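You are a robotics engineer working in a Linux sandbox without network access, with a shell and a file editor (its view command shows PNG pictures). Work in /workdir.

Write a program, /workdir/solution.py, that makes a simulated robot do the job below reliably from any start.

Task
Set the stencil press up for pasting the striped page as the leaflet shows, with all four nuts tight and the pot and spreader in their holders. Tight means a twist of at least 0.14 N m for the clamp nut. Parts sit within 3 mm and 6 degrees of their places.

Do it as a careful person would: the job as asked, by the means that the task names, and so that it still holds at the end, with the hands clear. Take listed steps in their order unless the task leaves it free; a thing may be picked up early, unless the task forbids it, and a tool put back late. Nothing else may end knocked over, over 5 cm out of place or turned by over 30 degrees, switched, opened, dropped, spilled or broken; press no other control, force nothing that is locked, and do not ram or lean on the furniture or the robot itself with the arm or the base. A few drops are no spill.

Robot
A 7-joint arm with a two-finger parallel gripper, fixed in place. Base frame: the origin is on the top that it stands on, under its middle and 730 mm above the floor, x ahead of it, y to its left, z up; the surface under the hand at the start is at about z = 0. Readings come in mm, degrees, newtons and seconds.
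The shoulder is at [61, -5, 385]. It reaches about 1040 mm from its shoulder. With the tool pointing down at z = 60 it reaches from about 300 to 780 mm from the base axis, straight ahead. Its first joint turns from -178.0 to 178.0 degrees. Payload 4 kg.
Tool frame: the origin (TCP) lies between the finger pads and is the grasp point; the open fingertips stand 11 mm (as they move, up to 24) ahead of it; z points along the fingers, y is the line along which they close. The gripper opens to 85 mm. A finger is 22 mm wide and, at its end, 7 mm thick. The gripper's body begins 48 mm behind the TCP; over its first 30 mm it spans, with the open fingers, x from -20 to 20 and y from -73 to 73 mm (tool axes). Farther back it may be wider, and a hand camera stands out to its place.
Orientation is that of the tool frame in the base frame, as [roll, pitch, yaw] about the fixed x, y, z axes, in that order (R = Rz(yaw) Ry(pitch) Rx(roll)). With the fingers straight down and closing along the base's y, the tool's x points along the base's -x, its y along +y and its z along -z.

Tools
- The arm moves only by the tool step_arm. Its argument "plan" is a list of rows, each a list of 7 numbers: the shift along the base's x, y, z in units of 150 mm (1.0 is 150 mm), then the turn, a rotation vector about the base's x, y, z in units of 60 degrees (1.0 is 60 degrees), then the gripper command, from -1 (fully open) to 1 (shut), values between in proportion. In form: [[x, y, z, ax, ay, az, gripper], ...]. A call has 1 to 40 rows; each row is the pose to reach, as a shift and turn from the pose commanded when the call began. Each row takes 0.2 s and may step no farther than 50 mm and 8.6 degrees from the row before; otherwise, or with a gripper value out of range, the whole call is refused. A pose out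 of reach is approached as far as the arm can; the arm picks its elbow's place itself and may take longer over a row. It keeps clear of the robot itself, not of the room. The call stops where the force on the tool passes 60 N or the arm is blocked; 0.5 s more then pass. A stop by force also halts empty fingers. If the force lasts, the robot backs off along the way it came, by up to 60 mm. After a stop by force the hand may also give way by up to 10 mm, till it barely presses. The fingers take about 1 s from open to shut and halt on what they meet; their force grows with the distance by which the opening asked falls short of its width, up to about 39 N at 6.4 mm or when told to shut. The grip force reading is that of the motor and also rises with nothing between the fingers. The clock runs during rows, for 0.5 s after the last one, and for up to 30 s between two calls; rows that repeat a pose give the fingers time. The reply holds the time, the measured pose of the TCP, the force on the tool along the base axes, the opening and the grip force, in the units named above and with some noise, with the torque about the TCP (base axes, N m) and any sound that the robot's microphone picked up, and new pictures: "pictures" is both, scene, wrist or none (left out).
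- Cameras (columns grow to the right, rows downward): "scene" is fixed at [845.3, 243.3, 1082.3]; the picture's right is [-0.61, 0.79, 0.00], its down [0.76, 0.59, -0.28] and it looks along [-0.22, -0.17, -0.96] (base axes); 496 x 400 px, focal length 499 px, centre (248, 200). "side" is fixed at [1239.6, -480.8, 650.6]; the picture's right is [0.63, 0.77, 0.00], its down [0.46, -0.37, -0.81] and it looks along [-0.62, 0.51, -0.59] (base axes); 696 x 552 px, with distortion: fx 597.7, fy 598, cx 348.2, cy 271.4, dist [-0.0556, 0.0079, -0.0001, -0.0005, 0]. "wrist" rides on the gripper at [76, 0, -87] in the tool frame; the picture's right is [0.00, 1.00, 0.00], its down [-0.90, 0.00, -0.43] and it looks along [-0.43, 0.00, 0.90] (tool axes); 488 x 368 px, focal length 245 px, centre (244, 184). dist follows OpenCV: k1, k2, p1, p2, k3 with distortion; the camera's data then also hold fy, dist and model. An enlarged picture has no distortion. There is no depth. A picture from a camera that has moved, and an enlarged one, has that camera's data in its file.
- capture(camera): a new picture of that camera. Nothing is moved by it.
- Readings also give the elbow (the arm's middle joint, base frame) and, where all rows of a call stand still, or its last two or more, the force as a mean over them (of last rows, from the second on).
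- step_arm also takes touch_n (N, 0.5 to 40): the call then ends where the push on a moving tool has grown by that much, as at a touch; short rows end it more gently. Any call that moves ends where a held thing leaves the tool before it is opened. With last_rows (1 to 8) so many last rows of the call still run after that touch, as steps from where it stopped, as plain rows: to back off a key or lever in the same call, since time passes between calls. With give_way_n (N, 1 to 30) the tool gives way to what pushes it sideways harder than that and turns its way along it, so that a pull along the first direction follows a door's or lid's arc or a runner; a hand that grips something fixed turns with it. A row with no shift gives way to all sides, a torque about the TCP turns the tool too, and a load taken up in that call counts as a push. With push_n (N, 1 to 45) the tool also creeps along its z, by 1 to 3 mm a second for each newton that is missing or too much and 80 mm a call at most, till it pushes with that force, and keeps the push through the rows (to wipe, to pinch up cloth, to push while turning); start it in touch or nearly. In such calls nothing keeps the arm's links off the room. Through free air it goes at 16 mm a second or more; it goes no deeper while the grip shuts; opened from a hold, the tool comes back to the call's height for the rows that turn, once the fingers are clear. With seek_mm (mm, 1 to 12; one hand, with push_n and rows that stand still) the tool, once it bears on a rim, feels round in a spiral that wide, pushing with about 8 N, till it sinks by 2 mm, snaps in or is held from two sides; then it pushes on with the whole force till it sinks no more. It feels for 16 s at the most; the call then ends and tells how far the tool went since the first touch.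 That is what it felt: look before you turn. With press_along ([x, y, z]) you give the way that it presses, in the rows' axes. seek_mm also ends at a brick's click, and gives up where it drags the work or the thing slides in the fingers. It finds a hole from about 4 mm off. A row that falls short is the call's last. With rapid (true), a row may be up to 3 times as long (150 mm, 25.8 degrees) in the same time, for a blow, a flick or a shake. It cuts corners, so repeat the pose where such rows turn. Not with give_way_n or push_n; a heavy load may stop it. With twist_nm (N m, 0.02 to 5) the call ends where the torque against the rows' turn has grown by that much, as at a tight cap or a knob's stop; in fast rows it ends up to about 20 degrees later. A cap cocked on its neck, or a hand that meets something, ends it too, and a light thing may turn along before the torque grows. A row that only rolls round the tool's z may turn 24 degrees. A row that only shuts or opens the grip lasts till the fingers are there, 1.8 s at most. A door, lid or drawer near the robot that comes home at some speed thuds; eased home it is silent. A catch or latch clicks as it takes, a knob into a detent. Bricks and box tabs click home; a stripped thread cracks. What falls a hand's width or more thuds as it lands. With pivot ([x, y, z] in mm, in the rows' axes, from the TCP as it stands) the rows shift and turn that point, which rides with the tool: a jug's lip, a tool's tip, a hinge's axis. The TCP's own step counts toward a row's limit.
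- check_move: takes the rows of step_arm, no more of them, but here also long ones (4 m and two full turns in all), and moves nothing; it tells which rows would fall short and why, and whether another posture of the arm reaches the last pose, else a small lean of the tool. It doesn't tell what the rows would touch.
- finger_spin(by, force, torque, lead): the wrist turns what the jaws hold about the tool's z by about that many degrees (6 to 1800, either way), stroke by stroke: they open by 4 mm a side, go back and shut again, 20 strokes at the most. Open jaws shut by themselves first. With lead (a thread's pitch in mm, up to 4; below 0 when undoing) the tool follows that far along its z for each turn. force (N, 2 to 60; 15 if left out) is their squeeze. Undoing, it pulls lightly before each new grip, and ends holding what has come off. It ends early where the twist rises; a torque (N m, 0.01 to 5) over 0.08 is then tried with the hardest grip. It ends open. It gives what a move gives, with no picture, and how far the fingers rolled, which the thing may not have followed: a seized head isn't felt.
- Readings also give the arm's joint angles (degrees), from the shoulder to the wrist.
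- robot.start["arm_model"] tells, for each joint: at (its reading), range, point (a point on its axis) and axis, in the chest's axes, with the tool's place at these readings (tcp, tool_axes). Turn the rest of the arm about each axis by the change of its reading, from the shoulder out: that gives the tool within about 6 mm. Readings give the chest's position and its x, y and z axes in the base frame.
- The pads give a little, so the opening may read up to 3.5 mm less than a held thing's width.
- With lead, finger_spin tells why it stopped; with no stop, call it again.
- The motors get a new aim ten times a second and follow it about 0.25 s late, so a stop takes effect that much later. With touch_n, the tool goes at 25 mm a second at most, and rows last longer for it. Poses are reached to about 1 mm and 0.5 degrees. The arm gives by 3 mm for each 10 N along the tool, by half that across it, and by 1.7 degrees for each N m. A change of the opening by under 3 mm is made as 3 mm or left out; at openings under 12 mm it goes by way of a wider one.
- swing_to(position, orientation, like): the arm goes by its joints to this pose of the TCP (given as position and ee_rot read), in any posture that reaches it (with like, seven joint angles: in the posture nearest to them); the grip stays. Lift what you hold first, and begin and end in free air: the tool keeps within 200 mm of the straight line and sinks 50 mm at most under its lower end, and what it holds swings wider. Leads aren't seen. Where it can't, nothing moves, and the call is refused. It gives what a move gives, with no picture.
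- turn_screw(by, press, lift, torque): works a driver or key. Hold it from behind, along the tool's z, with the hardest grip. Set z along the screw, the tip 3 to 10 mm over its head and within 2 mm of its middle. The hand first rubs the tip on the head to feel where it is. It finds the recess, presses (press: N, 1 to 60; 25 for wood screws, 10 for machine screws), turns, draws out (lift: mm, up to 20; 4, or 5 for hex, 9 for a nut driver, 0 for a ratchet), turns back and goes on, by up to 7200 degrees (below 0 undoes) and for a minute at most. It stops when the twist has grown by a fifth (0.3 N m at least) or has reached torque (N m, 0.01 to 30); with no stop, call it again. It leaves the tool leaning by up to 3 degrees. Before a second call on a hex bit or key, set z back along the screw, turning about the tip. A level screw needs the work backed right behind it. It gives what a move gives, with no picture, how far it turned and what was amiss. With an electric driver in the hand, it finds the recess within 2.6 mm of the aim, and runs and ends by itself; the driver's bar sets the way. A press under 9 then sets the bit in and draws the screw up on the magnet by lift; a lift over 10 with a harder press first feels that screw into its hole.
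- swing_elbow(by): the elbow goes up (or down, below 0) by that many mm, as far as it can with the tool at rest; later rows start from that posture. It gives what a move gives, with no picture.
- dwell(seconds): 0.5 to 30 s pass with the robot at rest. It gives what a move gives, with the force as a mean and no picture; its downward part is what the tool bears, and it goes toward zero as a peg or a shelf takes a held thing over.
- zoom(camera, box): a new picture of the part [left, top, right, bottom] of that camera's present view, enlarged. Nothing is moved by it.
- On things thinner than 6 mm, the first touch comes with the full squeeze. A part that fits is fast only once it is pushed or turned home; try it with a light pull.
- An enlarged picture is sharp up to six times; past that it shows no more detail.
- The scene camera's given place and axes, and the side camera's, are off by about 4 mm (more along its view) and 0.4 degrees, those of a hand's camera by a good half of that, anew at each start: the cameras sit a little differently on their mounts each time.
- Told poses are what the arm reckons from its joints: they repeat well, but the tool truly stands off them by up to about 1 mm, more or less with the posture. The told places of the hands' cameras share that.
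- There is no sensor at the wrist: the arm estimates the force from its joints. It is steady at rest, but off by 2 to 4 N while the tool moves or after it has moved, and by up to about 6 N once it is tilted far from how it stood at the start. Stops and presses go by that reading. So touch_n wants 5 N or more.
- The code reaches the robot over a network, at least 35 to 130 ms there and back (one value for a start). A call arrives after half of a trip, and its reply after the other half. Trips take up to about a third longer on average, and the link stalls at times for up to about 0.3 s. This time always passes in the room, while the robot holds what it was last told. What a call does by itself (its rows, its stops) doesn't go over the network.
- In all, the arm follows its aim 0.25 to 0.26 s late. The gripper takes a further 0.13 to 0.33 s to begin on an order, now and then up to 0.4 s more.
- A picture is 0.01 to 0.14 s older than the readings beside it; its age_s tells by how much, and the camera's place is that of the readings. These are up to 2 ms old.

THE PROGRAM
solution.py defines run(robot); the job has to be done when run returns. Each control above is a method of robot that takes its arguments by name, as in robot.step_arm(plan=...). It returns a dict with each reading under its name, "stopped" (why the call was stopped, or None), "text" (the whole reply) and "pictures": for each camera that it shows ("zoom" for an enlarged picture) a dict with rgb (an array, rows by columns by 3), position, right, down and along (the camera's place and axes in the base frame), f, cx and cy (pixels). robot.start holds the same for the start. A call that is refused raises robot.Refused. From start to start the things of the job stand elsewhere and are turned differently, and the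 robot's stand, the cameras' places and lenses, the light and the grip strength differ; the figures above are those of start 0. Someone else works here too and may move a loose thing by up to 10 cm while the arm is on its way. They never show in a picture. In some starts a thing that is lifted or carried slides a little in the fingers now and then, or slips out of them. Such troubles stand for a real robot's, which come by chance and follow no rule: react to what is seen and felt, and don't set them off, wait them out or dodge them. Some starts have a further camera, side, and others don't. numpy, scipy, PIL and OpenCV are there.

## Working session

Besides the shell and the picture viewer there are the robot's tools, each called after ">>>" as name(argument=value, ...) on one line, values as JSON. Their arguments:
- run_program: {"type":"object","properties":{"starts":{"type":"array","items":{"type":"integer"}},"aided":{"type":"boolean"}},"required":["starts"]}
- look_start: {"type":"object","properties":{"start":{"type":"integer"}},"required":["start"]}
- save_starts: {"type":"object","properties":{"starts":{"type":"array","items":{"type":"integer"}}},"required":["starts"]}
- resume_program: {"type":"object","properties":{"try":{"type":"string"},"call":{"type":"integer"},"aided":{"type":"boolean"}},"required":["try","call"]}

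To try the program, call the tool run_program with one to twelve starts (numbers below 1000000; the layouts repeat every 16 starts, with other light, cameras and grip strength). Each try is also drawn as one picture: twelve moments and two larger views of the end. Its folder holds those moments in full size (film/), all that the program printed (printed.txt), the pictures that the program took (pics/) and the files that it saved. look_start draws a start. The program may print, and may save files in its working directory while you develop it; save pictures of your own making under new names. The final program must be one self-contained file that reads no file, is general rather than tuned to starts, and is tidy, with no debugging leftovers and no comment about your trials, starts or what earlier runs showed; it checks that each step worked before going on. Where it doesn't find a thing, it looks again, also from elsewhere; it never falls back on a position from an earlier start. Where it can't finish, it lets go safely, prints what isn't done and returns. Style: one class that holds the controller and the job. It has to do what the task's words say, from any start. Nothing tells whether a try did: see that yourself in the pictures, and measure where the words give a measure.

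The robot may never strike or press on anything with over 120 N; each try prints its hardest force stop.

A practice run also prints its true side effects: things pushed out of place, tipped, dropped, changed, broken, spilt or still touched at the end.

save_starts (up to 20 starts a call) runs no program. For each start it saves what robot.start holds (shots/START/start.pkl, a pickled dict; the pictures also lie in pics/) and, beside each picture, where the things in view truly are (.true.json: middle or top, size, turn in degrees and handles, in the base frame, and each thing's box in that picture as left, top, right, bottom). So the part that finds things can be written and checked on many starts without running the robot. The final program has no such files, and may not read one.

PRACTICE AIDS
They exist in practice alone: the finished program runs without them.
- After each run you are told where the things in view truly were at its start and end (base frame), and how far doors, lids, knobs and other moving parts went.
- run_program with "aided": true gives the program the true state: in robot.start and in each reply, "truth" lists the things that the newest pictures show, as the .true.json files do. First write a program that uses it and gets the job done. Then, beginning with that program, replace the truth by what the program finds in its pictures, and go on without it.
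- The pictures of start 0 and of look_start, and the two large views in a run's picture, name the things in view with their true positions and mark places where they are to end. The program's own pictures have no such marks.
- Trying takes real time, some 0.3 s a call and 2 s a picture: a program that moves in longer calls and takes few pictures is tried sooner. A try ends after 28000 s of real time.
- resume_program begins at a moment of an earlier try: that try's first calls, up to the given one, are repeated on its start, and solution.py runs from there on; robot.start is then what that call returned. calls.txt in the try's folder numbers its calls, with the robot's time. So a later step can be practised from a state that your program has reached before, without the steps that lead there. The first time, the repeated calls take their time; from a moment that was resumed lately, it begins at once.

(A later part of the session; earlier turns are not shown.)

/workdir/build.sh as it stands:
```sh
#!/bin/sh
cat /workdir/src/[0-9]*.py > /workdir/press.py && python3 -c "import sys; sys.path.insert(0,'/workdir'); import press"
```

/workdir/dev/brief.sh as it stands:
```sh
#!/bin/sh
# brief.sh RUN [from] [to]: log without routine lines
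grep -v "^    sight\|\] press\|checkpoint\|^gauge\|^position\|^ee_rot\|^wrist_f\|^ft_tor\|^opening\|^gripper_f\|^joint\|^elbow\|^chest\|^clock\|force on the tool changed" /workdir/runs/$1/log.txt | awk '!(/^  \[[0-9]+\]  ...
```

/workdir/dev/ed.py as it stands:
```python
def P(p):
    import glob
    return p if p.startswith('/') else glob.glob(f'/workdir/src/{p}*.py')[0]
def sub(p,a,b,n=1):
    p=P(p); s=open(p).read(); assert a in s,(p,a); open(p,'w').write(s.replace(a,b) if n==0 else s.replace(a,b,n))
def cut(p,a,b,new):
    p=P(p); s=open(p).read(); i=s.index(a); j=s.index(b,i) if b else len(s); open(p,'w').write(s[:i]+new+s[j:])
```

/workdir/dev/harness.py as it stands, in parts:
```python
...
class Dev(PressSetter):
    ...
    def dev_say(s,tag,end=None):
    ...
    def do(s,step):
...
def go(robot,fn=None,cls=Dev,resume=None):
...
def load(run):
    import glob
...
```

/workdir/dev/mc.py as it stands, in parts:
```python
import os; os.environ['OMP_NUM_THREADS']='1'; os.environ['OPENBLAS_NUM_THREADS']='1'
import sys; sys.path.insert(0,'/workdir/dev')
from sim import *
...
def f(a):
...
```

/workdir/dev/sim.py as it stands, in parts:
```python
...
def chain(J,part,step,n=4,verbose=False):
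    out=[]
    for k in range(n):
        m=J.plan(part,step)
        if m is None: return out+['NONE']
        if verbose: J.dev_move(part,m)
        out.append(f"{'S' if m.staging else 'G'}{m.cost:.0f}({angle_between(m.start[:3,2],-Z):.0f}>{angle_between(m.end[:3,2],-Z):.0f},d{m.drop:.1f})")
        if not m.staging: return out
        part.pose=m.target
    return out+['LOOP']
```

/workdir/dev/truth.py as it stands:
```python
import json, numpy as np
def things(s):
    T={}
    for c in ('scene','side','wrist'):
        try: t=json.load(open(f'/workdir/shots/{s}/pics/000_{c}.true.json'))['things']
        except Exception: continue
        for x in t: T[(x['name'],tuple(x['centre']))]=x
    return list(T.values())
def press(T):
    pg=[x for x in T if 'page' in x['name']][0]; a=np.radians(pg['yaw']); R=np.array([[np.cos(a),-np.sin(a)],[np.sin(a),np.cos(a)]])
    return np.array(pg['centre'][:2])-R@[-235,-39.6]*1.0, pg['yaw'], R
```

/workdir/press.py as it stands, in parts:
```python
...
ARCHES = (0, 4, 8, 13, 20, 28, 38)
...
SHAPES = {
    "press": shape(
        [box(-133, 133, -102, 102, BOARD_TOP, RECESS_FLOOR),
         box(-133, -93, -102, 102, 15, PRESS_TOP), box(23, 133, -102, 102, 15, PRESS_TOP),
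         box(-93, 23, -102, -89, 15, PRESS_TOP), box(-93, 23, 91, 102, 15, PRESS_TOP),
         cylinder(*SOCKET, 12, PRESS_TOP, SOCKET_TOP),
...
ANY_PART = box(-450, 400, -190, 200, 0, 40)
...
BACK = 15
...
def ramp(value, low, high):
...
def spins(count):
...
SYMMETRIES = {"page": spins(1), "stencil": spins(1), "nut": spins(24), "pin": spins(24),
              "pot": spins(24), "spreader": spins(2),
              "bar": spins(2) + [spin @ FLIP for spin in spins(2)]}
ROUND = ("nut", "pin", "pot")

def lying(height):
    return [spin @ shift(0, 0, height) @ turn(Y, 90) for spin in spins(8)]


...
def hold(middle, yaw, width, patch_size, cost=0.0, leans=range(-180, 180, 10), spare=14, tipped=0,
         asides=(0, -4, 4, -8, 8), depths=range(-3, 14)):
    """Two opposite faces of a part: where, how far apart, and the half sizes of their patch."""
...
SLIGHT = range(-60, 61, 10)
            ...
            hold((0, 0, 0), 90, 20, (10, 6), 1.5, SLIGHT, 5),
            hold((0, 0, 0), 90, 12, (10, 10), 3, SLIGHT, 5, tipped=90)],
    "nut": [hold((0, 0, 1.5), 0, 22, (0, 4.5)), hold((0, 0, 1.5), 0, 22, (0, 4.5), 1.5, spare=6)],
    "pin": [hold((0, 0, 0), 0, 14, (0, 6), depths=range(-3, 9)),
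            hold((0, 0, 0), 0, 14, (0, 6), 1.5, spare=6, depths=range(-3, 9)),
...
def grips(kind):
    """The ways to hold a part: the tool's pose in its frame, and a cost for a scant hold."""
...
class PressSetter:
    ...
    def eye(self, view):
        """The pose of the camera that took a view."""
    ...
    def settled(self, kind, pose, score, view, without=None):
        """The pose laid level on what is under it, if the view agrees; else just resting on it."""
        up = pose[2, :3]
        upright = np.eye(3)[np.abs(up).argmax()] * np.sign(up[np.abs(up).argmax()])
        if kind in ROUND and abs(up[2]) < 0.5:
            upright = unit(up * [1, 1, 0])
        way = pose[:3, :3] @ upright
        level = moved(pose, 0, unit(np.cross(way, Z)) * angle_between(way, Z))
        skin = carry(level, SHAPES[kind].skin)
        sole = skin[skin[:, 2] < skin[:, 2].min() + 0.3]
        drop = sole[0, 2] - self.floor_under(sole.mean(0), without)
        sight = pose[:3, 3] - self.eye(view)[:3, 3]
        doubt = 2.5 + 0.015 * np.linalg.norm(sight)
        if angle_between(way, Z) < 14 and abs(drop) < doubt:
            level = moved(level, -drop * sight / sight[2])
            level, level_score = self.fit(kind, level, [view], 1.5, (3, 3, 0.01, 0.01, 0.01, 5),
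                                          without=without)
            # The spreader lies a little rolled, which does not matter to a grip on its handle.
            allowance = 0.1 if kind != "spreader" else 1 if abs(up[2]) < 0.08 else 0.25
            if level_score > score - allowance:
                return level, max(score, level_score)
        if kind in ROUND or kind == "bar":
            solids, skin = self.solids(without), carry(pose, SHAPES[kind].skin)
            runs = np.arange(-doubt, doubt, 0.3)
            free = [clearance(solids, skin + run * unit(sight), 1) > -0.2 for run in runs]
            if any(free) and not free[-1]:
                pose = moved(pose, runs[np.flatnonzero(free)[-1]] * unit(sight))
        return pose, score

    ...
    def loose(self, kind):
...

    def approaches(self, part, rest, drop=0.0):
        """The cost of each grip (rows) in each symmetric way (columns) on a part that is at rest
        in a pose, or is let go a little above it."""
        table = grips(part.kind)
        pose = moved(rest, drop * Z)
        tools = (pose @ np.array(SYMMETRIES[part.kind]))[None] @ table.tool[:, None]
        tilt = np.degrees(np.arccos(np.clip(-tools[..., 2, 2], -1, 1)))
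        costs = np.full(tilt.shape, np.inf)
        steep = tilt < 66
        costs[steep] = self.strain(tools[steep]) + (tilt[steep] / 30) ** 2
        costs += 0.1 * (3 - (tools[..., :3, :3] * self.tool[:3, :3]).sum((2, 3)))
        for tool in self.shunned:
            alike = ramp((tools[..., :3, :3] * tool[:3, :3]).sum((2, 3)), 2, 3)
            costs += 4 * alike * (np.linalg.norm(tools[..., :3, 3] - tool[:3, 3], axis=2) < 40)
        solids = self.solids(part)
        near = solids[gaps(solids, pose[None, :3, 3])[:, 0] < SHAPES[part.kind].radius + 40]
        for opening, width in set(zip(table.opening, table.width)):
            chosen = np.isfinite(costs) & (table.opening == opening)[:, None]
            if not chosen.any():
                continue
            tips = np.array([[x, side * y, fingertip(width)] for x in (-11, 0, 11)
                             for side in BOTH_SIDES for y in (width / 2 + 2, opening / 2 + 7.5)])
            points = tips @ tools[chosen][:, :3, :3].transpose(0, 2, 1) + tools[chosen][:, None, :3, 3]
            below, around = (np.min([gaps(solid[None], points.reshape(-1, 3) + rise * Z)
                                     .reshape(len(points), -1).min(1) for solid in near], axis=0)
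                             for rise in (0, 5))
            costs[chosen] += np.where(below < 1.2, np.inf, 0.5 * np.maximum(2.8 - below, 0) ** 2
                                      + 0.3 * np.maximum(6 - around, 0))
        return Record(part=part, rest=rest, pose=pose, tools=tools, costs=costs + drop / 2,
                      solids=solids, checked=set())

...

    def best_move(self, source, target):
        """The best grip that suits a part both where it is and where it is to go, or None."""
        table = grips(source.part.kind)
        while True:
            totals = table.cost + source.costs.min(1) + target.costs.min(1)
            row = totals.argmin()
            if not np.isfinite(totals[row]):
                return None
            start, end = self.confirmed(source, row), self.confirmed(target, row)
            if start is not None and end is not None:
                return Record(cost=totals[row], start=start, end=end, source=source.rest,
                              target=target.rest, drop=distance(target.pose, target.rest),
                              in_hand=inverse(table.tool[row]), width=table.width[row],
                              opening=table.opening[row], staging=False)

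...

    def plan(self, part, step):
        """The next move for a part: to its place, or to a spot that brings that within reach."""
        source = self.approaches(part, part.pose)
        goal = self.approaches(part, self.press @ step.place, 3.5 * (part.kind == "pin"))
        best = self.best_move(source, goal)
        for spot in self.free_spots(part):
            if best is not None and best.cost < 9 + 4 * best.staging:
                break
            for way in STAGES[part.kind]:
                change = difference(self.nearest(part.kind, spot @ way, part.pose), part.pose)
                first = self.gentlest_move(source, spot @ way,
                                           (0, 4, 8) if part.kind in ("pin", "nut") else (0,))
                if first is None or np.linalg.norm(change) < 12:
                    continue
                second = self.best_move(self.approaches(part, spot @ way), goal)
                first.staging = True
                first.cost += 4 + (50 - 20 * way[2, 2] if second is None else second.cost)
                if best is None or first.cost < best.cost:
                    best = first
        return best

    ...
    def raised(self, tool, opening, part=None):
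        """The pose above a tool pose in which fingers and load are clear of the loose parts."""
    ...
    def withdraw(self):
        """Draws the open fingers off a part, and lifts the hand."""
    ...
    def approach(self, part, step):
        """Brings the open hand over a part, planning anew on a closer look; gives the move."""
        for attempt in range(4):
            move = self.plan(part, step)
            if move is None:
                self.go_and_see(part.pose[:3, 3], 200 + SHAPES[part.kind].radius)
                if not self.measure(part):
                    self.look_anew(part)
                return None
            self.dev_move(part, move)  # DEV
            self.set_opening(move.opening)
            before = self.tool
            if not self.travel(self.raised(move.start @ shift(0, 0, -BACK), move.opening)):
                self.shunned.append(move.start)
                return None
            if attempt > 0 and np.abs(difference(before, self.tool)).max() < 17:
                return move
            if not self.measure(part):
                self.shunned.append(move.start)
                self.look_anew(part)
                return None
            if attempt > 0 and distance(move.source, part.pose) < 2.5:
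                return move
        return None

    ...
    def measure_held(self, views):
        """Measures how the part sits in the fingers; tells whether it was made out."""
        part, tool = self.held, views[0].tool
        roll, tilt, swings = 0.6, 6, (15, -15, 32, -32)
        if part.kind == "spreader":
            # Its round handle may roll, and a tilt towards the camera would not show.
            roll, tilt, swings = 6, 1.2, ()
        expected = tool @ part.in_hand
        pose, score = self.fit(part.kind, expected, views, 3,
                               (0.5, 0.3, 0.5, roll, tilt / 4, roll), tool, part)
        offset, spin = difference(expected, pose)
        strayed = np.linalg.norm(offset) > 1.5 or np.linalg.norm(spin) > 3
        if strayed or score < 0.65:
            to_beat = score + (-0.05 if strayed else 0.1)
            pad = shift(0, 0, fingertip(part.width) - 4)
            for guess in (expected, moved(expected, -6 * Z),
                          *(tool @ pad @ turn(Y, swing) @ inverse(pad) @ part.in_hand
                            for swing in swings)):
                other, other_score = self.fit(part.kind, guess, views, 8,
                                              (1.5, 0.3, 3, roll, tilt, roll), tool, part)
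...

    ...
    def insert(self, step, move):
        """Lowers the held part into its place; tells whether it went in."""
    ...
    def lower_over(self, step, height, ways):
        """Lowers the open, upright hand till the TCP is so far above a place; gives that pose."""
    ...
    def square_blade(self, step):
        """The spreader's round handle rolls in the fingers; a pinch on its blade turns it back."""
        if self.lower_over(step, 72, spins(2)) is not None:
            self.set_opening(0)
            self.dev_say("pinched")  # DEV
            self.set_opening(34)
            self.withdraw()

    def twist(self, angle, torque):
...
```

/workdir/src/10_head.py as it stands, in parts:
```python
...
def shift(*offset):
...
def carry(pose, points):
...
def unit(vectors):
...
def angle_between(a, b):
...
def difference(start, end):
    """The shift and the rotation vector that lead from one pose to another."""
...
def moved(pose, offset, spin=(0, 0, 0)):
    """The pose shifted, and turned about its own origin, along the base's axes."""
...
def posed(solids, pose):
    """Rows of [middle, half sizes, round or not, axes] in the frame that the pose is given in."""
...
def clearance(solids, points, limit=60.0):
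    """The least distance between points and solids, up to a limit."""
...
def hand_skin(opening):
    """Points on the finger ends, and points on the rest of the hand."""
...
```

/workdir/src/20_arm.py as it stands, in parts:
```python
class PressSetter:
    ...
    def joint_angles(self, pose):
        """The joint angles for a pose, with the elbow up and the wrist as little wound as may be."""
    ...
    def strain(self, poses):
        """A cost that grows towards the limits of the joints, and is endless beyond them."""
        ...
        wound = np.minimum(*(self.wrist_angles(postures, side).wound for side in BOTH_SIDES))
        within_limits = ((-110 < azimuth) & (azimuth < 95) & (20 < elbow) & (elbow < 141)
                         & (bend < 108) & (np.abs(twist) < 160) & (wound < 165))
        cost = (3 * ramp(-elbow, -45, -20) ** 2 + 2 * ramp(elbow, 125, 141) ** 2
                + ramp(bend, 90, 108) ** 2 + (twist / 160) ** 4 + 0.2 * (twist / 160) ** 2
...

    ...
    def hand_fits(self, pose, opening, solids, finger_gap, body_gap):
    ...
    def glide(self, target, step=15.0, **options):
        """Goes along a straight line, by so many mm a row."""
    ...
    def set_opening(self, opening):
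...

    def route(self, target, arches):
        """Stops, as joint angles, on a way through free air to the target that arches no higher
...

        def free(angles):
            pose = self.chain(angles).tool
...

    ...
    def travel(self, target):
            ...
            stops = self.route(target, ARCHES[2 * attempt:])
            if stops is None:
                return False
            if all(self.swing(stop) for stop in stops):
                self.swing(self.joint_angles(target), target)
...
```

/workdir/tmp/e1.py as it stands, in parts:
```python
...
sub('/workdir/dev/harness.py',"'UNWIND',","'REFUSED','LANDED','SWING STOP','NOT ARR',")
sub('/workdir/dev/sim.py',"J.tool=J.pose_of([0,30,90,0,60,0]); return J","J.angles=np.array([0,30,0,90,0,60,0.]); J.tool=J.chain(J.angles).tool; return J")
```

```bash
cd /workdir && cat > tmp/e4.py <<'E'
import sys; sys.path.insert(0,'/workdir/dev')
from ed import *
sub('50','''    def approaches(self, part, rest, drop=0.0):
        """The cost of each grip (rows) in each symmetric way (columns) on a part that is at rest
        in a pose, or is let go a little above it."""
        table = grips(part.kind)
        pose = moved(rest, drop * Z)
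        tools = (pose @ np.array(SYMMETRIES[part.kind]))[None] @ table.tool[:, None]
''','''    def approaches(self, part, rest, drop=0.0, skew=0):
        """The cost of each grip (rows) in each symmetric way (columns) on a part that is at rest
        in a pose, or is let go a little above it. Fingers set askew turn the part as they shut."""
        table = grips(part.kind)
        pose = moved(rest, drop * Z)
        gripped = moved(levelled(part.kind, pose), 0, skew * Z) if skew else pose
        openings = np.minimum(table.opening + 0.7 * abs(skew), 85)
        tools = (gripped @ np.array(SYMMETRIES[part.kind]))[None] @ table.tool[:, None]
''')
sub('50','''set(zip(table.opening, table.width)):
            chosen = np.isfinite(costs) & (table.opening == opening)[:, None]''','''set(zip(openings, table.width)):
            chosen = np.isfinite(costs) & ((openings == opening) & (table.width == width))[:, None]''')
cut('50','        return Record(part=part, rest=rest','    def best_move','''        return Record(part=part, rest=rest, pose=pose, tools=tools, openings=openings,
                      costs=costs + drop / 2, solids=solids, checked=set())

    def squeeze(self, tool, opening, solids):
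        """A cost for how narrowly the whole hand and arm get to a tool pose, and away from it."""
        backed = tool @ shift(0, 0, -BACK)
        above = self.raised(backed, opening)
        if not np.isfinite(self.strain(above)):
            return np.inf
        way = [tool, tool @ shift(0, 0, -BACK / 2), *(moved(backed, z * Z) for z in (0, 15, 35))]
        arm_room = min(self.arm_room(self.joint_angles(pose)) for pose in (tool, above))
        for body_gap, cost in ((7, 0), (3, 8)):
            if arm_room > 2 and all(self.hand_fits(pose, opening, solids, 0.8, body_gap)
                                    for pose in way):
                return cost
        return np.inf

    def confirmed(self, options, row):
        """The best tool pose for a grip; None if a closer check has just raised its cost."""
        family = grips(options.part.kind).family
        column = options.costs[row].argmin()
        tool = options.tools[row, column]
        if (row, column) not in options.checked:
            options.checked.add((row, column))
            itself = posed(SHAPES[options.part.kind].solids, options.pose)
            cost = self.squeeze(tool, options.openings[row], np.vstack([options.solids, itself]))
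            if cost > 0:
                options.costs[family == family[row], column] += cost
                return None
        return tool

''')
sub('50','''                              opening=table.opening[row], staging=False)''','''                              gape=source.openings[row], opening=target.openings[row],
                              staging=False)''')
cut('50','    def plan(self, part, step):','        best = self.best_move(source, goal)','''    def plan(self, part, step):
        """The next move for a part, with the fingers as square to it as may be; or None."""
        for skew in (0,) if part.kind in ("page", "stencil") else (0, 20, -20, 40, -40):
            source = self.approaches(part, part.pose, skew=skew)
            if self.best_move(source, source) is not None:
                move = self.next_move(source, step)
                if move is not None:
                    return move
        return None

    def next_move(self, source, step):
        """The best move for a part: to its place, or to a spot that brings that within reach."""
        part = source.part
        goal = self.approaches(part, self.press @ step.place, 3.5 * (part.kind == "pin"))
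''')
sub('17','''def lying(height):''','''def levelled(kind, pose):
    """The pose after the least turn that lays a part level."""
    up = pose[2, :3]
    upright = np.eye(3)[np.abs(up).argmax()] * np.sign(up[np.abs(up).argmax()])
    if kind in ROUND and abs(up[2]) < 0.5:
        upright = unit(up * [1, 1, 0])
    way = pose[:3, :3] @ upright
    return moved(pose, 0, unit(np.cross(way, Z)) * angle_between(way, Z))


def lying(height):''')
cut('40','        up = pose[2, :3]\n','        skin = carry(level','''        level = levelled(kind, pose)
''')
sub('40','if angle_between(way, Z) < 14 and','if np.linalg.norm(difference(pose, level)[1]) < 14 and')
sub('40','1 if abs(up[2]) < 0.08','1 if abs(pose[2, 2]) < 0.08')
sub('17','''    "nut": [hold((0, 0, 1.5), 0, 22, (0, 4.5)), hold((0, 0, 1.5), 0, 22, (0, 4.5), 1.5, spare=6)],
''','''    "nut": [hold((0, 0, 1.5), 0, 22, (0, 4.5)), hold((0, 0, 1.5), 0, 22, (0, 4.5), 1.5, spare=6),
            hold((0, 0, 0), 0, 12, (5, 5), 3, [0], tipped=90)],
''')
sub('60','''            self.set_opening(move.opening)
            before''','''            self.set_opening(move.gape)
            before''')
sub('60','shift(0, 0, -BACK), move.opening)):','shift(0, 0, -BACK), move.gape)):')
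sub('60','''            self.set_opening(move.opening)
            return self.missed''','''            self.set_opening(move.gape)
            return self.missed''')
sub('20','(elbow < 141)','(elbow < 143)')
sub('20','2 * ramp(elbow, 125, 141) ** 2','4 * ramp(elbow, 125, 143) ** 3')
sub('/workdir/dev/sim.py',"d{m.drop:.1f})","d{m.drop:.1f}{',skew' if m.gape>m.opening else ''})")
E
python3 tmp/e4.py && ./build.sh && cat > tmp/a3.py <<'E'
import sys; sys.path.insert(0,'/workdir/dev')
from mc import *
for a in [(k,'bar') for k in (14,20,49,105,119)]+[(k,'nut') for k in (14,60,107)]: print(*f(a))
J,L,view=load('023_start41')
J.__dict__.update(pickle.load(open('runs/023_start41/state_180.pkl','rb')))
part=J.loose('bar')[0]; part.pose=[e[2] for e in L['log'] if e[1]=='bar'][-1]; print(chain(J,part,J.steps[5],verbose=True))
E
python3 tmp/a3.py
```

```text
(14, 'bar') ['G25(39>40,d0.0)'] base [194. -93.  14.] r 163 [-298.46  180.99   13.91] z[0.   0.16 0.99] yaw -102.3 lf [-19. 240.] 5s
(20, 'bar') ['G9(40>40,d0.0,skew)'] base [ 910. -197.   13.] r 873 [-402.38 -119.87   13.5 ] z[-0.34  0.    0.94] yaw -5.3 lf [ -5. 218.] 6s
(49, 'bar') ['NONE'] base [ 741. -383.    6.] r 781 [-415.04  182.11    6.  ] z[0. 0. 1.] yaw -1.5 lf [ 13. 228.] 0s
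(105, 'bar') ['G4(10>10,d0.0,skew)'] base [ 692. -373.   14.] r 734 [-373.09  158.6    14.  ] z[0. 0. 1.] yaw -165.4 lf [ 69. 217.] 0s
(119, 'bar') ['G3(0>0,d0.0,skew)'] base [ 645. -405.   11.] r 712 [-412.8   165.07   11.34] z[-0.07  0.07  1.  ] yaw 6.1 lf [ 32. 244.] 0s
(14, 'nut') ['S14(30>0,d0.0)', 'G5(50>40,d0.0)'] base [194. -93.  19.] r 163 [-298.46  180.99   18.83] z[-0.89 -0.44  0.1 ] yaw -147.4 lf [-19. 240.] 13s
(60, 'nut') ['NONE'] base [183. -81.   6.] r 147 [-297.98  197.45    6.  ] z[-0.  0. -1.] yaw -65.0 lf [-66. 215.] 1s
(107, 'nut') ['S15(18>10,d0.0,skew)', 'G5(50>40,d0.0)'] base [ 824. -269.   19.] r 810 [-392.9    -7.46   18.95] z[ 0.41 -0.91  0.  ] yaw -66.0 lf [ -3. 232.] 12s
MOVE bar t=0.0 cost 18.1 stage False  from tilt 45 post [ 33.  69. 137.  26.  11.  12.] to tilt 40 post [-11.  77.  50. -32.  82. -48.] grip [23.15 -0.    8.95]
['G18(45>40,d0.0)']
```

```bash
cd /workdir && cat > tmp/e5.py <<'E'
import sys; sys.path.insert(0,'/workdir/dev')
from ed import *
sub('17','''            hold((0, 0, 0), 90, 12, (10, 10), 3, SLIGHT, 5, tipped=90)],''','''            hold((0, 0, 3.5), 90, 20, (10, 2.5), 7, SLIGHT, depths=range(-6, 1)),
            hold((0, 0, 0), 90, 12, (10, 10), 3, SLIGHT, 5, tipped=90)],''')
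# escape move and shared room()
cut('20','    def route(self, target, arches):','        def free(angles):','''    def room_finder(self):
        """A function for how far (up to 25 mm) the hand and its load are from everything, known
        or not, when the tool is at a pose."""
        solids = np.vstack([self.solids(), posed([ANY_PART], self.press)])
        ends, body = hand_skin(round(self.opening))
        clouds = [ends[::4], body]
        if self.held is not None:
            clouds.append(carry(self.held.in_hand, SHAPES[self.held.kind].skin))
        return lambda pose: min(clearance(solids, carry(pose, cloud), 25) for cloud in clouds)

    def route(self, target, arches):
        """Stops, as joint angles, on a way through free air to the target that arches no higher
        than need be; None if there is none."""
        start, end, room = self.angles, self.joint_angles(target), self.room_finder()

''')
sub('20','''            if stops is None:
                return False
            if all(''','''            if stops is None and self.room_finder()(self.tool) < 15:
                self.glide(self.commanded @ shift(0, 0, -35), 7, touch_n=9)
                stops = self.route(target, ARCHES)
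            if stops is None:
                return False
            if all(''')
sub('60','''        if self.lower_over(step, 72, spins(2)) is not None:
            self.set_opening(0)
            self.dev_say("pinched")  # DEV
            self.set_opening(34)
            self.withdraw()
''','''        if self.lower_over(step, 72, spins(2)) is None:
            return False
        self.set_opening(0)
        self.dev_say("pinched")  # DEV
        flat = self.opening < 4
        self.set_opening(34)
        self.withdraw()
        return flat
''')
sub('60','''        """The spreader's round handle rolls in the fingers; a pinch on its blade turns it back."""
''','''        """The spreader's round handle rolls in the fingers, and a pinch on its blade turns it back;
        tells whether the blade came to lie flat between them."""
''')
E
python3 tmp/e5.py && ./build.sh && grep -h "pinched" runs/02*/log.txt | cut -c1-140; python3 - <<'E'
import sys; sys.path.insert(0,'/workdir/dev')
from mc import *
print(*f((49,'bar')))
E
(python3 dev/mc.py pin,pot 100; python3 dev/mc.py spreader,page,stencil 40) > tmp/mc1.txt 2>&1 &
```

```text
  pinched t=1305.7 F [-0.2, -0.3, 2.2] T [0.32, -0.1, 0.1] op 2.0 gf 19.7 
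  pinched t=1302.6 F [-0.9, 1.1, 1.5] T [-0.25, -0.26, 0.27] op 1.9 gf 23.1 
  pinched t=1412.3 F [-0.2, -0.9, 3.4] T [0.23, 0.0, -0.01] op 1.9 gf 36.8 
  pinched t=1281.8 F [-3.0, -0.4, 2.3] T [0.06, -0.42, -0.14] op 2.0 gf 16.5 
  pinched t=1277.3 F [1.1, 2.3, 1.6] T [-0.26, 0.17, -0.04] op 1.9 gf 15.0 
  pinched t=1257.0 F [1.2, -1.2, -0.2] T [0.04, -0.07, -0.05] op 2.0 gf 24.2 
  pinched t=1368.2 F [-1.1, 0.2, -0.4] T [-0.14, 0.01, 0.2] op 2.0 gf 14.5 
  pinched t=1599.4 F [0.3, -0.6, -1.4] T [0.04, 0.03, 0.14] op 2.0 gf 20.2 
  pinched t=1492.8 F [1.3, 0.1, -0.3] T [-0.05, 0.35, -0.04] op 1.9 gf 18.8 
  pinched t=1308.9 F [-2.6, -1.6, 0.8] T [0.2, -0.57, 0.12] op 2.2 gf 34.6 
  pinched t=1359.2 F [-0.3, 1.0, 0.4] T [-0.11, -0.02, 0.09] op 2.0 gf 15.9 
  pinched t=1427.6 F [-0.8, 0.3, 0.8] T [-0.17, -0.23, -0.02] op 2.1 gf 36.9 
  pinched t=1586.0 F [0.5, -1.7, 0.0] T [0.48, 0.07, 0.13] op 2.0 gf 24.6 
  pinched t=1312.0 F [-1.6, -1.5, 1.8] T [0.11, -0.24, -0.06] op 2.0 gf 37.1 
  pinched t=1340.7 F [0.1, 0.6, -2.5] T [0.05, 0.03, 0.19] op 2.0 gf 33.8 
  pinched t=1390.6 F [-0.5, 1.9, 0.9] T [-0.46, 0.02, 0.22] op 2.0 gf 30.6 
(49, 'bar') ['G15(30>30,d0.0,skew)'] base [ 741. -383.    6.] r 781 [-415.04  182.11    6.  ] z[0. 0. 1.] yaw -1.5 lf [ 13. 228.] 5s
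```

```bash
cd /workdir && cat > tmp/e6.py <<'E'
import sys; sys.path.insert(0,'/workdir/dev')
from ed import *
sub('60','flat = self.opening < 4','flat = 1 < self.opening < 3.5')
sub('60','''        if part.kind == "spreader":
            self.square_blade(step)
''','''        if part.kind == "spreader" and not (self.square_blade(step) or self.square_blade(step)):
            return False
''')
E
python3 tmp/e6.py && ./build.sh; grep -A1 "== bar" runs/023_start34/log.txt runs/023_start16/log.txt; cat > solution.py <<'E'
import sys; sys.path.insert(0,'/workdir/dev')
from harness import *
class Skew(Dev):
    def plan(s,part,step):
        return s.next_move(s.approaches(part,part.pose,skew=s.sk),step)
def fn(J):
    for step,sk in zip(J.steps[4:6],(40,-40)):
        J.sk=sk; J.do(step)
def run(robot): go(robot,fn,Skew,resume=("023_start34",CALL))
E
N=$(grep -A1 "== bar" runs/023_start34/log.txt | grep -o "call [0-9]*" | head -1 | cut -d' ' -f2); sed -i "s/CALL/$N/" solution.py; echo $N
```

```text
runs/023_start34/log.txt:== bar [-111.  -18.] t=171.9
runs/023_start34/log.txt-  checkpoint call 134
--
runs/023_start34/log.txt:== bar [ 41. -18.] t=205.8
runs/023_start34/log.txt-  checkpoint call 161
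--
runs/023_start16/log.txt:== bar [-111.  -18.] t=218.3
runs/023_start16/log.txt-  checkpoint call 179
--
runs/023_start16/log.txt:== bar [ 41. -18.] t=252.1
runs/023_start16/log.txt-  checkpoint call 203
134
```

>>> resume_program(try="023_start34", call=134)

```text
start 34: the program ran to its end; ended at 595 s after 252 calls; force stops 0; side effects: none; picture: runs/024_start34/film.png
truly, at the start (base frame, mm): mounted striped page middle [395.0, -204.0, 15.0], turned 45.0 degrees; framed leaf stencil middle [647.0, 258.0, 16.0], turned 45.0 degrees; red register pin middle [515.0, 203.0, 19.0], turned -110.0 degrees; clamp bar middle [191.0, -246.0, 10.0], turned 45.0 degrees; red register pin middle [442.0, 78.0, 19.0], turned 137.0 degrees; clamp bar middle [262.0, -71.0, 14.0], turned 135.0 degrees; sealed paste pot middle [745.0, 76.0, 30.0], turned -21.0 degrees; pink paste spreader middle [708.0, 172.0, 21.0], turned 135.0 degrees; clamp nut middle [303.0, -99.0, 14.0], turned -113.0 degrees; clamp nut middle [306.0, -325.0, 14.0], turned 86.0 degrees; clamp nut middle [317.0, 16.0, 14.0], turned 151.0 degrees; clamp nut middle [198.0, -168.0, 14.0], turned -22.0 degrees; press leaflet middle [288.0, 229.0, 133.0], turned 40.0 degrees; pink project board middle [520.0, 4.0, 10.0], turned 45.0 degrees; stencil press middle [534.0, -11.0, 28.0], turned 45.0 degrees
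truly, at the end (base frame, mm): mounted striped page middle [509.0, -35.0, 26.0], turned 45.0 degrees; framed leaf stencil middle [522.0, -48.0, 30.0], turned 45.0 degrees; red register pin middle [484.0, 50.0, 23.0], turned -98.0 degrees; clamp bar middle [575.0, 7.0, 31.0], turned 45.0 degrees; red register pin middle [424.0, -9.0, 23.0], turned 160.0 degrees; clamp bar middle [469.0, -102.0, 31.0], turned -134.0 degrees; sealed paste pot middle [745.0, 76.0, 30.0], turned -21.0 degrees; pink paste spreader middle [708.0, 172.0, 21.0], turned 135.0 degrees; clamp nut middle [303.0, -99.0, 14.0], turned -113.0 degrees; clamp nut middle [306.0, -324.0, 14.0], turned 86.0 degrees; clamp nut middle [317.0, 16.0, 14.0], turned 151.0 degrees; clamp nut middle [198.0, -168.0, 14.0], turned -22.0 degrees; stencil press middle [534.0, -10.0, 28.0], turned 45.0 degrees; pink project board middle [520.0, 4.0, 10.0], turned 45.0 degrees; press leaflet middle [288.0, 229.0, 133.0], turned 40.0 degrees
END t 595.3 {'ANEW': 6, 'slipped': 1, 'leant': 0, 'REFUSED': 0, 'LANDED': 2, 'SWING STOP': 0, 'NOT ARR': 0, 'fell short': 1, 'MOVED': 0, 'gripped': 9, 'sought': 0, 'Stopped': 0, 'Not done': 0} real 279 views 61 done 6
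```

```bash
cd /workdir && dev/brief.sh 024_start34; cat tmp/mc1.txt
```

```text
== bar [-111. -18.] t=173.1
MOVE bar t=173.1 cost 5.5 stage False from tilt 30 post [-52. 57. 133. -20. 12. -42.] to tilt 30 post [-23. 63. 80. -14. 64. -27.] grip [ 4. -0. 24.02]
 [0] bar 0.94 [-232.62 150.35 13.97] z[-0. 0. 1.] yaw 89.9
MOVE bar t=180.2 cost 5.4 stage False from tilt 30 post [-52. 57. 133. -20. 12. -42.] to tilt 30 post [-23. 64. 79. -14. 65. -27.] grip [-0. -0. 26.02]
 [1] bar 0.90 [-232.24 150.39 13.97] z[-0. -0. 1.] yaw 90.0
 gripped t=187.7 op 22.4 gf 22.6 
 [2] bar 0.84 [-110.38 -18.57 69.33] z[-0. -0.01 1. ] yaw 177.8 inhand d [2.42 0.08 0.01] [ 1.11 -0.17 1.73]
 [3] bar 0.85 [-110.04 -18. 57.56] z[-0. 0. 1.] yaw 180.0 inhand d [ 0.05 -0.14 -0.07] [0.11 0.02 0.09]
 lined up t=198.3 op 20.0 gf 22.8 off [ 0.1 -0.23 23.05]
 lowered t=202.3 op 20.0 gf 22.5 touch off [ 0.2 -0.43 8.35]
 [4] bar 0.86 [-110.21 -16.81 57.41] z[ 0. -0.01 1. ] yaw -179.9 inhand d [ 0.02 0. -0.03] [ 0.03 0.07 -0.18]
 lined up t=205.7 op 20.0 gf 22.5 off [ 0.04 -0.65 23.64]
 lowered t=210.7 op 20.0 gf 23.1 off [ 0.04 -0.35 -1.36]
 [5] bar 0.89 [-109.97 -17.59 30.65] z[ 0. -0.01 1. ] yaw -179.3
== bar [ 41. -18.] t=213.8
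MOVE bar t=213.8 cost 2.9 stage False from tilt 10 post [-66. 50. 128. -3. 11. -20.] to tilt 10 post [ -4. 58. 83. -7. 46. -44.] grip [-0. 0. 25.02]
 [6] bar 0.91 [-406.68 75.35 10.11] z[-0.5 0. 0.86] yaw -0.5
MOVE bar t=221.3 cost 3.9 stage False from tilt 10 post [-66. 50. 129. -3. 10. -20.] to tilt 10 post [ -3. 58. 84. -7. 46. -44.] grip [ 4. 0. 25.02]
 [7] bar 0.90 [-406.61 75.32 10.1 ] z[-0.49 0. 0.87] yaw -0.4
 gripped t=228.3 op 0.0 gf 13.2 
 ANEW t 232.3
 [9] bar 0.90 [-417.58 77.44 10.73] z[-0.42 0.04 0.91] yaw 171.6
 [12] nut 0.94 [-349.44 125.26 13.97] z[-0. 0. 1.] yaw -1.1
MOVE bar t=254.6 cost 5.1 stage False from tilt 0 post [-64. 50. 138. -0. -8. 151.] to tilt 0 post [ 1. 55. 93. 0. 33. -46.] grip [-0. -0. 24.02]
 [13] bar 0.94 [-416.83 76.49 9.67] z[-0.43 0.06 0.9 ] yaw 172.2
MOVE bar t=271.2 cost 5.2 stage False from tilt 0 post [-64. 50. 138. -0. -8. 151.] to tilt 0 post [ 1. 54. 93. 0. 33. -46.] grip [ 0. 0. 25.02]
 [14] bar 0.92 [-416.6 76.76 9.99] z[-0.45 0.06 0.89] yaw 172.1
 STOP stopped in row 1: the held thing left the tool; the commanded pose is now the measured one [0.7, 1.5, 1.1] [-417.38 75.88 40.53] z[ 0.03 -0. -1. ] yaw 42.3
 gripped t=278.9 op 0.0 gf 18.1 stopped in row 1: the held thing left th
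 ANEW t 282.6
 [16] bar 0.90 [-421.92 78.4 10.21] z[-0.38 0.07 0.92] yaw 167.3
 [19] nut 0.94 [-347.68 125.61 13.97] z[-0. 0. 1.] yaw 6.4
MOVE bar t=302.0 cost 6.9 stage False from tilt 10 post [-70. 50. 129. -5. 10. -27.] to tilt 10 post [ -4. 58. 83. -7. 46. -44.] grip [ 0. -0. 24.02]
 [20] bar 0.90 [-421.57 78.78 9.92] z[-0.41 0.08 0.91] yaw 167.6
MOVE bar t=310.9 cost 6.7 stage False from tilt 10 post [-70. 50. 129. -5. 10. -27.] to tilt 10 post [ -4. 58. 83. -7. 46. -44.] grip [ 0. -0. 24.02]
 [21] bar 0.90 [-421.65 78.55 9.76] z[-0.41 0.08 0.91] yaw 167.6
 gripped t=318.0 op 0.0 gf 12.9 
 ANEW t 322.1
 [23] bar 0.94 [-433.7 85.56 5.97] z[-0. 0. 1.] yaw 159.4
 [26] nut 0.94 [-349.26 125.06 13.97] z[-0. 0. 1.] yaw -1.3
MOVE bar t=344.0 cost 7.8 stage False from tilt 0 post [-68. 52. 138. -0. -10. 142.] to tilt 0 post [ 1. 55. 93. 0. 33. -46.] grip [ 0. -0. 21.02]
 LANDED [-68.3 40.2 -0.5 138.9 18.2 1.2 124. ] want [-68. 40. 0. 139. -0. 1. 142.] [-0.51 -0.02 -0.19] [ 0.12 0.07 -0.13]
 [27] bar 0.94 [-433.11 84.6 5.97] z[-0. 0. 1.] yaw 159.4
MOVE bar t=360.2 cost 7.7 stage False from tilt 0 post [-68. 52. 138. -0. -10. 142.] to tilt 0 post [ 1. 55. 93. 0. 33. -46.] grip [ 0. -0. 21.02]
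 LANDED [-68. 40.2 -0.5 138.7 18.1 1.3 123.8] want [-68. 40. 0. 139. -0. 1. 142.] [-0. -0.05 -0.19] [ 0.03 0.1 -0.21]
 [28] bar 0.93 [-432.96 84.17 5.97] z[-0. 0. 1.] yaw 159.5
 gripped t=368.3 op 32.8 gf 22.0 
 STOP fell short [-0.1, 0.7, -0.2] [-438.17 87.04 28.63] z[-0.01 0.01 -1. ] yaw 30.4
 ANEW t 372.1
 [30] bar 0.94 [-444.35 81.99 5.97] z[-0. 0. 1.] yaw 139.5
 [33] nut 0.94 [-347.41 125.82 13.97] z[-0. 0. 1.] yaw -1.8
MOVE bar t=391.6 cost 5.7 stage False from tilt 10 post [-78. 51. 130. -7. 5. -47.] to tilt 10 post [ -4. 59. 83. -7. 46. -44.] grip [-0. 0. 23.02]
 [34] bar 0.91 [-443.94 81.79 5.97] z[-0. 0. 1.] yaw 139.4
MOVE bar t=401.1 cost 5.3 stage False from tilt 10 post [-78. 51. 130. -7. 5. -47.] to tilt 10 post [ -4. 59. 83. -7. 46. -44.] grip [-0. 0. 23.02]
 [35] bar 0.90 [-443.58 81.67 5.97] z[-0. 0. 1.] yaw 139.4
 gripped t=408.9 op 20.0 gf 22.7 
 [36] bar 0.50 [ 41.27 -15.59 63.88] z[-0. 0.25 0.97] yaw 179.8 inhand d [3.49 0.04 6.01] [ 0.09 14.3 0.25]
 [37] bar 0.46 [ 42.03 -17.7 57.25] z[ 0.01 -0.01 1. ] yaw -180.0 inhand d [ 0. 0.09 -0.02] [-0.05 -0.09 -0.16]
 lined up t=421.8 op 20.0 gf 22.8 off [-0.29 -0.11 23.71]
 lowered t=424.4 op 20.0 gf 22.4 touch off [ 0.61 0.59 17.71]
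 [38] bar 0.42 [ 42.37 -17.83 57.06] z[-0. 0.05 1. ] yaw 179.9 inhand d [0.25 0.08 0.08] [0.09 2.54 0.14]
 lined up t=426.6 op 20.0 gf 22.7 off [-0.12 0.4 22.92]
 lowered t=429.2 op 20.0 gf 22.9 touch off [ 0.88 0.2 17.92]
 [39] bar 0.40 [ 42.46 -17.69 56.77] z[0. 0.04 1. ] yaw 180.0 inhand d [ 0.08 -0. -0.1 ] [-0.02 2.23 -0.03]
 lined up t=431.3 op 20.0 gf 22.1 off [ 0.32 0.25 23.41]
 lowered t=433.8 op 20.0 gf 22.8 touch off [ 0.72 -0.25 18.21]
 [40] bar 0.43 [-441.58 82.18 89.79] z[0.36 0.06 0.93] yaw 99.2 inhand d [ 0.04 -0.11 -0.15] [0.05 1.98 0.12]
 put down t=449.1 op 20.0 gf 23.1 
 ANEW t 452.7
 [43] bar 0.94 [-455.21 70.69 5.97] z[-0. 0. 1.] yaw 139.3
MOVE bar t=462.5 cost 4.8 stage False from tilt 20 post [-85. 54. 119. -13. 22. -41.] to tilt 20 post [ 12. 52. 108. 17. 8. 126.] grip [-4. -0. 26.02]
 [44] bar 0.91 [-453.01 69.78 5.97] z[-0. 0. 1.] yaw 139.2
MOVE bar t=472.1 cost 4.7 stage False from tilt 20 post [-85. 54. 119. -13. 22. -42.] to tilt 20 post [ 12. 52. 108. 17. 8. 126.] grip [-4. -0. 26.02]
 [45] bar 0.88 [-452.65 69.69 5.97] z[-0. 0. 1.] yaw 139.2
 gripped t=479.8 op 20.0 gf 22.7 
 [46] bar 0.83 [ 41.87 -14.9 65.39] z[-0. -0.08 1. ] yaw -0.2 inhand d [4.96 0.13 3.37] [0.13 4.39 0.05]
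 [47] bar 0.77 [ 41.18 -18.91 57.19] z[ 0.01 -0. 1. ] yaw -0.2 inhand d [ 0.13 0.09 -0.23] [-0. 0.05 -0.13]
 lined up t=493.2 op 20.0 gf 22.6 off [-0.13 -0.11 23.42]
 lowered t=495.1 op 20.0 gf 23.0 touch off [ 0.47 0.29 20.22]
 [48] bar 0.80 [ 41.76 -19.03 56.1 ] z[-0. 0. 1.] yaw -0.2 inhand d [ 0.17 0. -0.26] [ 0.06 -0.32 0. ]
 lined up t=497.1 op 20.0 gf 22.4 off [-0.34 -0.17 23.84]
 lowered t=499.1 op 20.0 gf 22.8 touch off [-0.24 -0.47 20.34]
 [49] bar 0.82 [ 41.17 -17.93 56.28] z[-0. 0. 1.] yaw -0.2 inhand d [ 0.1 -0. -0.29] [ 0.03 -0.35 -0.01]
 lined up t=501.9 op 20.0 gf 22.9 off [ 0.07 -0.49 22.95]
 lowered t=503.9 op 20.0 gf 22.5 touch off [-0.03 0.31 20.35]
 [50] bar 0.91 [-456.21 69.79 72.83] z[0.09 0.02 1. ] yaw 99.2 inhand d [ 0.97 -0.04 0.92] [-0.01 1.61 0.07]
 put down t=520.4 op 20.0 gf 23.0 
 [51] bar 0.94 [-452.42 69.44 5.97] z[-0. 0. 1.] yaw 138.9
MOVE bar t=523.7 cost 7.9 stage False from tilt 20 post [-85. 54. 119. -13. 22. -42.] to tilt 20 post [ -7. 64. 71. -15. 60. -43.] grip [-4. -0. 26.02]
 [52] bar 0.91 [-452.56 68.6 5.97] z[-0. 0. 1.] yaw 138.8
MOVE bar t=527.5 cost 8.0 stage False from tilt 20 post [-85. 54. 119. -13. 22. -42.] to tilt 20 post [ -7. 64. 71. -15. 60. -43.] grip [-4. -0. 26.02]
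 [53] bar 0.90 [-452.44 68.53 5.97] z[-0. 0. 1.] yaw 138.9
 gripped t=534.8 op 20.8 gf 22.6 
 STOP stopped in row 6: the held thing left the tool; the commanded pose is now the measured one [-0.8, 0.9, -0.5] [-464.39 66.87 98.03] z[ 0.34 0.05 -0.94] yaw -171.2
The bar slipped out of the fingers.
 ANEW t 538.6
 [55] bar 0.94 [-468.06 88.15 5.97] z[-0. 0. 1.] yaw 89.4
MOVE bar t=548.0 cost 6.3 stage False from tilt 0 post [ -74. 51. 136. -0. -7. -101.] to tilt 0 post [ 1. 55. 93. 0. 33. -46.] grip [ 0. -0. 21.02]
 [56] bar 0.86 [-466.43 87.05 5.97] z[-0. 0. 1.] yaw 89.4
MOVE bar t=553.7 cost 6.3 stage False from tilt 10 post [ -63. 51. 133. 9. -0. -113.] to tilt 10 post [ -4. 59. 83. -7. 46. 136.] grip [ 0. -0. 23.02]
 [57] bar 0.90 [-466.82 87.31 5.97] z[-0. 0. 1.] yaw 89.4
 gripped t=564.6 op 20.0 gf 22.9 
 [58] bar 0.89 [ 41.81 -20.46 69.65] z[ 0. -0.01 1. ] yaw -0.5 inhand d [-2.19 0.08 0.53] [-0.01 0.5 0.34]
 [59] bar 0.89 [ 41.25 -18.61 56.81] z[ 0. -0. 1.] yaw -0.1 inhand d [ 0.01 0.03 -0. ] [ 0.03 -0.28 -0. ]
 lined up t=587.4 op 20.0 gf 23.2 off [ 0.18 0.33 23.42]
 lowered t=592.4 op 20.0 gf 23.5 off [ 0.18 0.13 -1.18]
 [60] bar 0.80 [ 42.2 -18.43 29.91] z[ 0. -0. 1.] yaw 0.1
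pin bad 6 of 100 staged 31
  14 ['NONE'] base [383. 114.   7.] r 343 [-18.56 193.61   7.  ] z[-0.9  -0.44  0.  ] yaw -153.9 lf [-19. 240.] 1s
  18 ['NONE'] base [ 501. -227.    7.] r 496 [-134.77  191.26    7.  ] z[ 0.95 -0.32  0.  ] yaw -18.6 lf [ 30. 224.] 1s
  25 ['NONE'] base [ 491. -250.    7.] r 498 [-194.42  214.18    7.  ] z[0.15 0.99 0.  ] yaw 81.3 lf [-70. 221.] 1s
  42 ['NONE'] base [268.   3.   7.] r 208 [192.93 193.5    7.  ] z[-0.95  0.31  0.  ] yaw 162.1 lf [ -9. 246.] 1s
  55 ['NONE'] base [313.  35.   7.] r 255 [ 82.85 188.38   7.  ] z[-1.    0.06  0.  ] yaw 176.8 lf [ 52. 221.] 1s
  90 ['NONE'] base [296. 142.   7.] r 276 [-227.93  187.99    7.  ] z[1. 0. 0.] yaw 0.1 lf [ 25. 233.] 1s
```

```bash
cd /workdir && wc -l src/* press.py && cat build.sh && cat tmp/mc1.txt | tail -40; ps aux | grep -c mc.py
```

```text
   356 src/10_head.py
    99 src/15_looks.py
   112 src/17_grips.py
   218 src/20_arm.py
   230 src/30_vision.py
   301 src/40_find.py
   133 src/50_plan.py
   398 src/60_job.py
  1847 press.py
  3694 total
#!/bin/sh
cat /workdir/src/[0-9]*.py > /workdir/press.py && python3 -c "import sys; sys.path.insert(0,'/workdir'); import press"
pin bad 6 of 100 staged 31
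  14 ['NONE'] base [383. 114.   7.] r 343 [-18.56 193.61   7.  ] z[-0.9  -0.44  0.  ] yaw -153.9 lf [-19. 240.] 1s
  18 ['NONE'] base [ 501. -227.    7.] r 496 [-134.77  191.26    7.  ] z[ 0.95 -0.32  0.  ] yaw -18.6 lf [ 30. 224.] 1s
  25 ['NONE'] base [ 491. -250.    7.] r 498 [-194.42  214.18    7.  ] z[0.15 0.99 0.  ] yaw 81.3 lf [-70. 221.] 1s
  42 ['NONE'] base [268.   3.   7.] r 208 [192.93 193.5    7.  ] z[-0.95  0.31  0.  ] yaw 162.1 lf [ -9. 246.] 1s
  55 ['NONE'] base [313.  35.   7.] r 255 [ 82.85 188.38   7.  ] z[-1.    0.06  0.  ] yaw 176.8 lf [ 52. 221.] 1s
  90 ['NONE'] base [296. 142.   7.] r 276 [-227.93  187.99    7.  ] z[1. 0. 0.] yaw 0.1 lf [ 25. 233.] 1s
pot bad 0 of 100 staged 0
4
```

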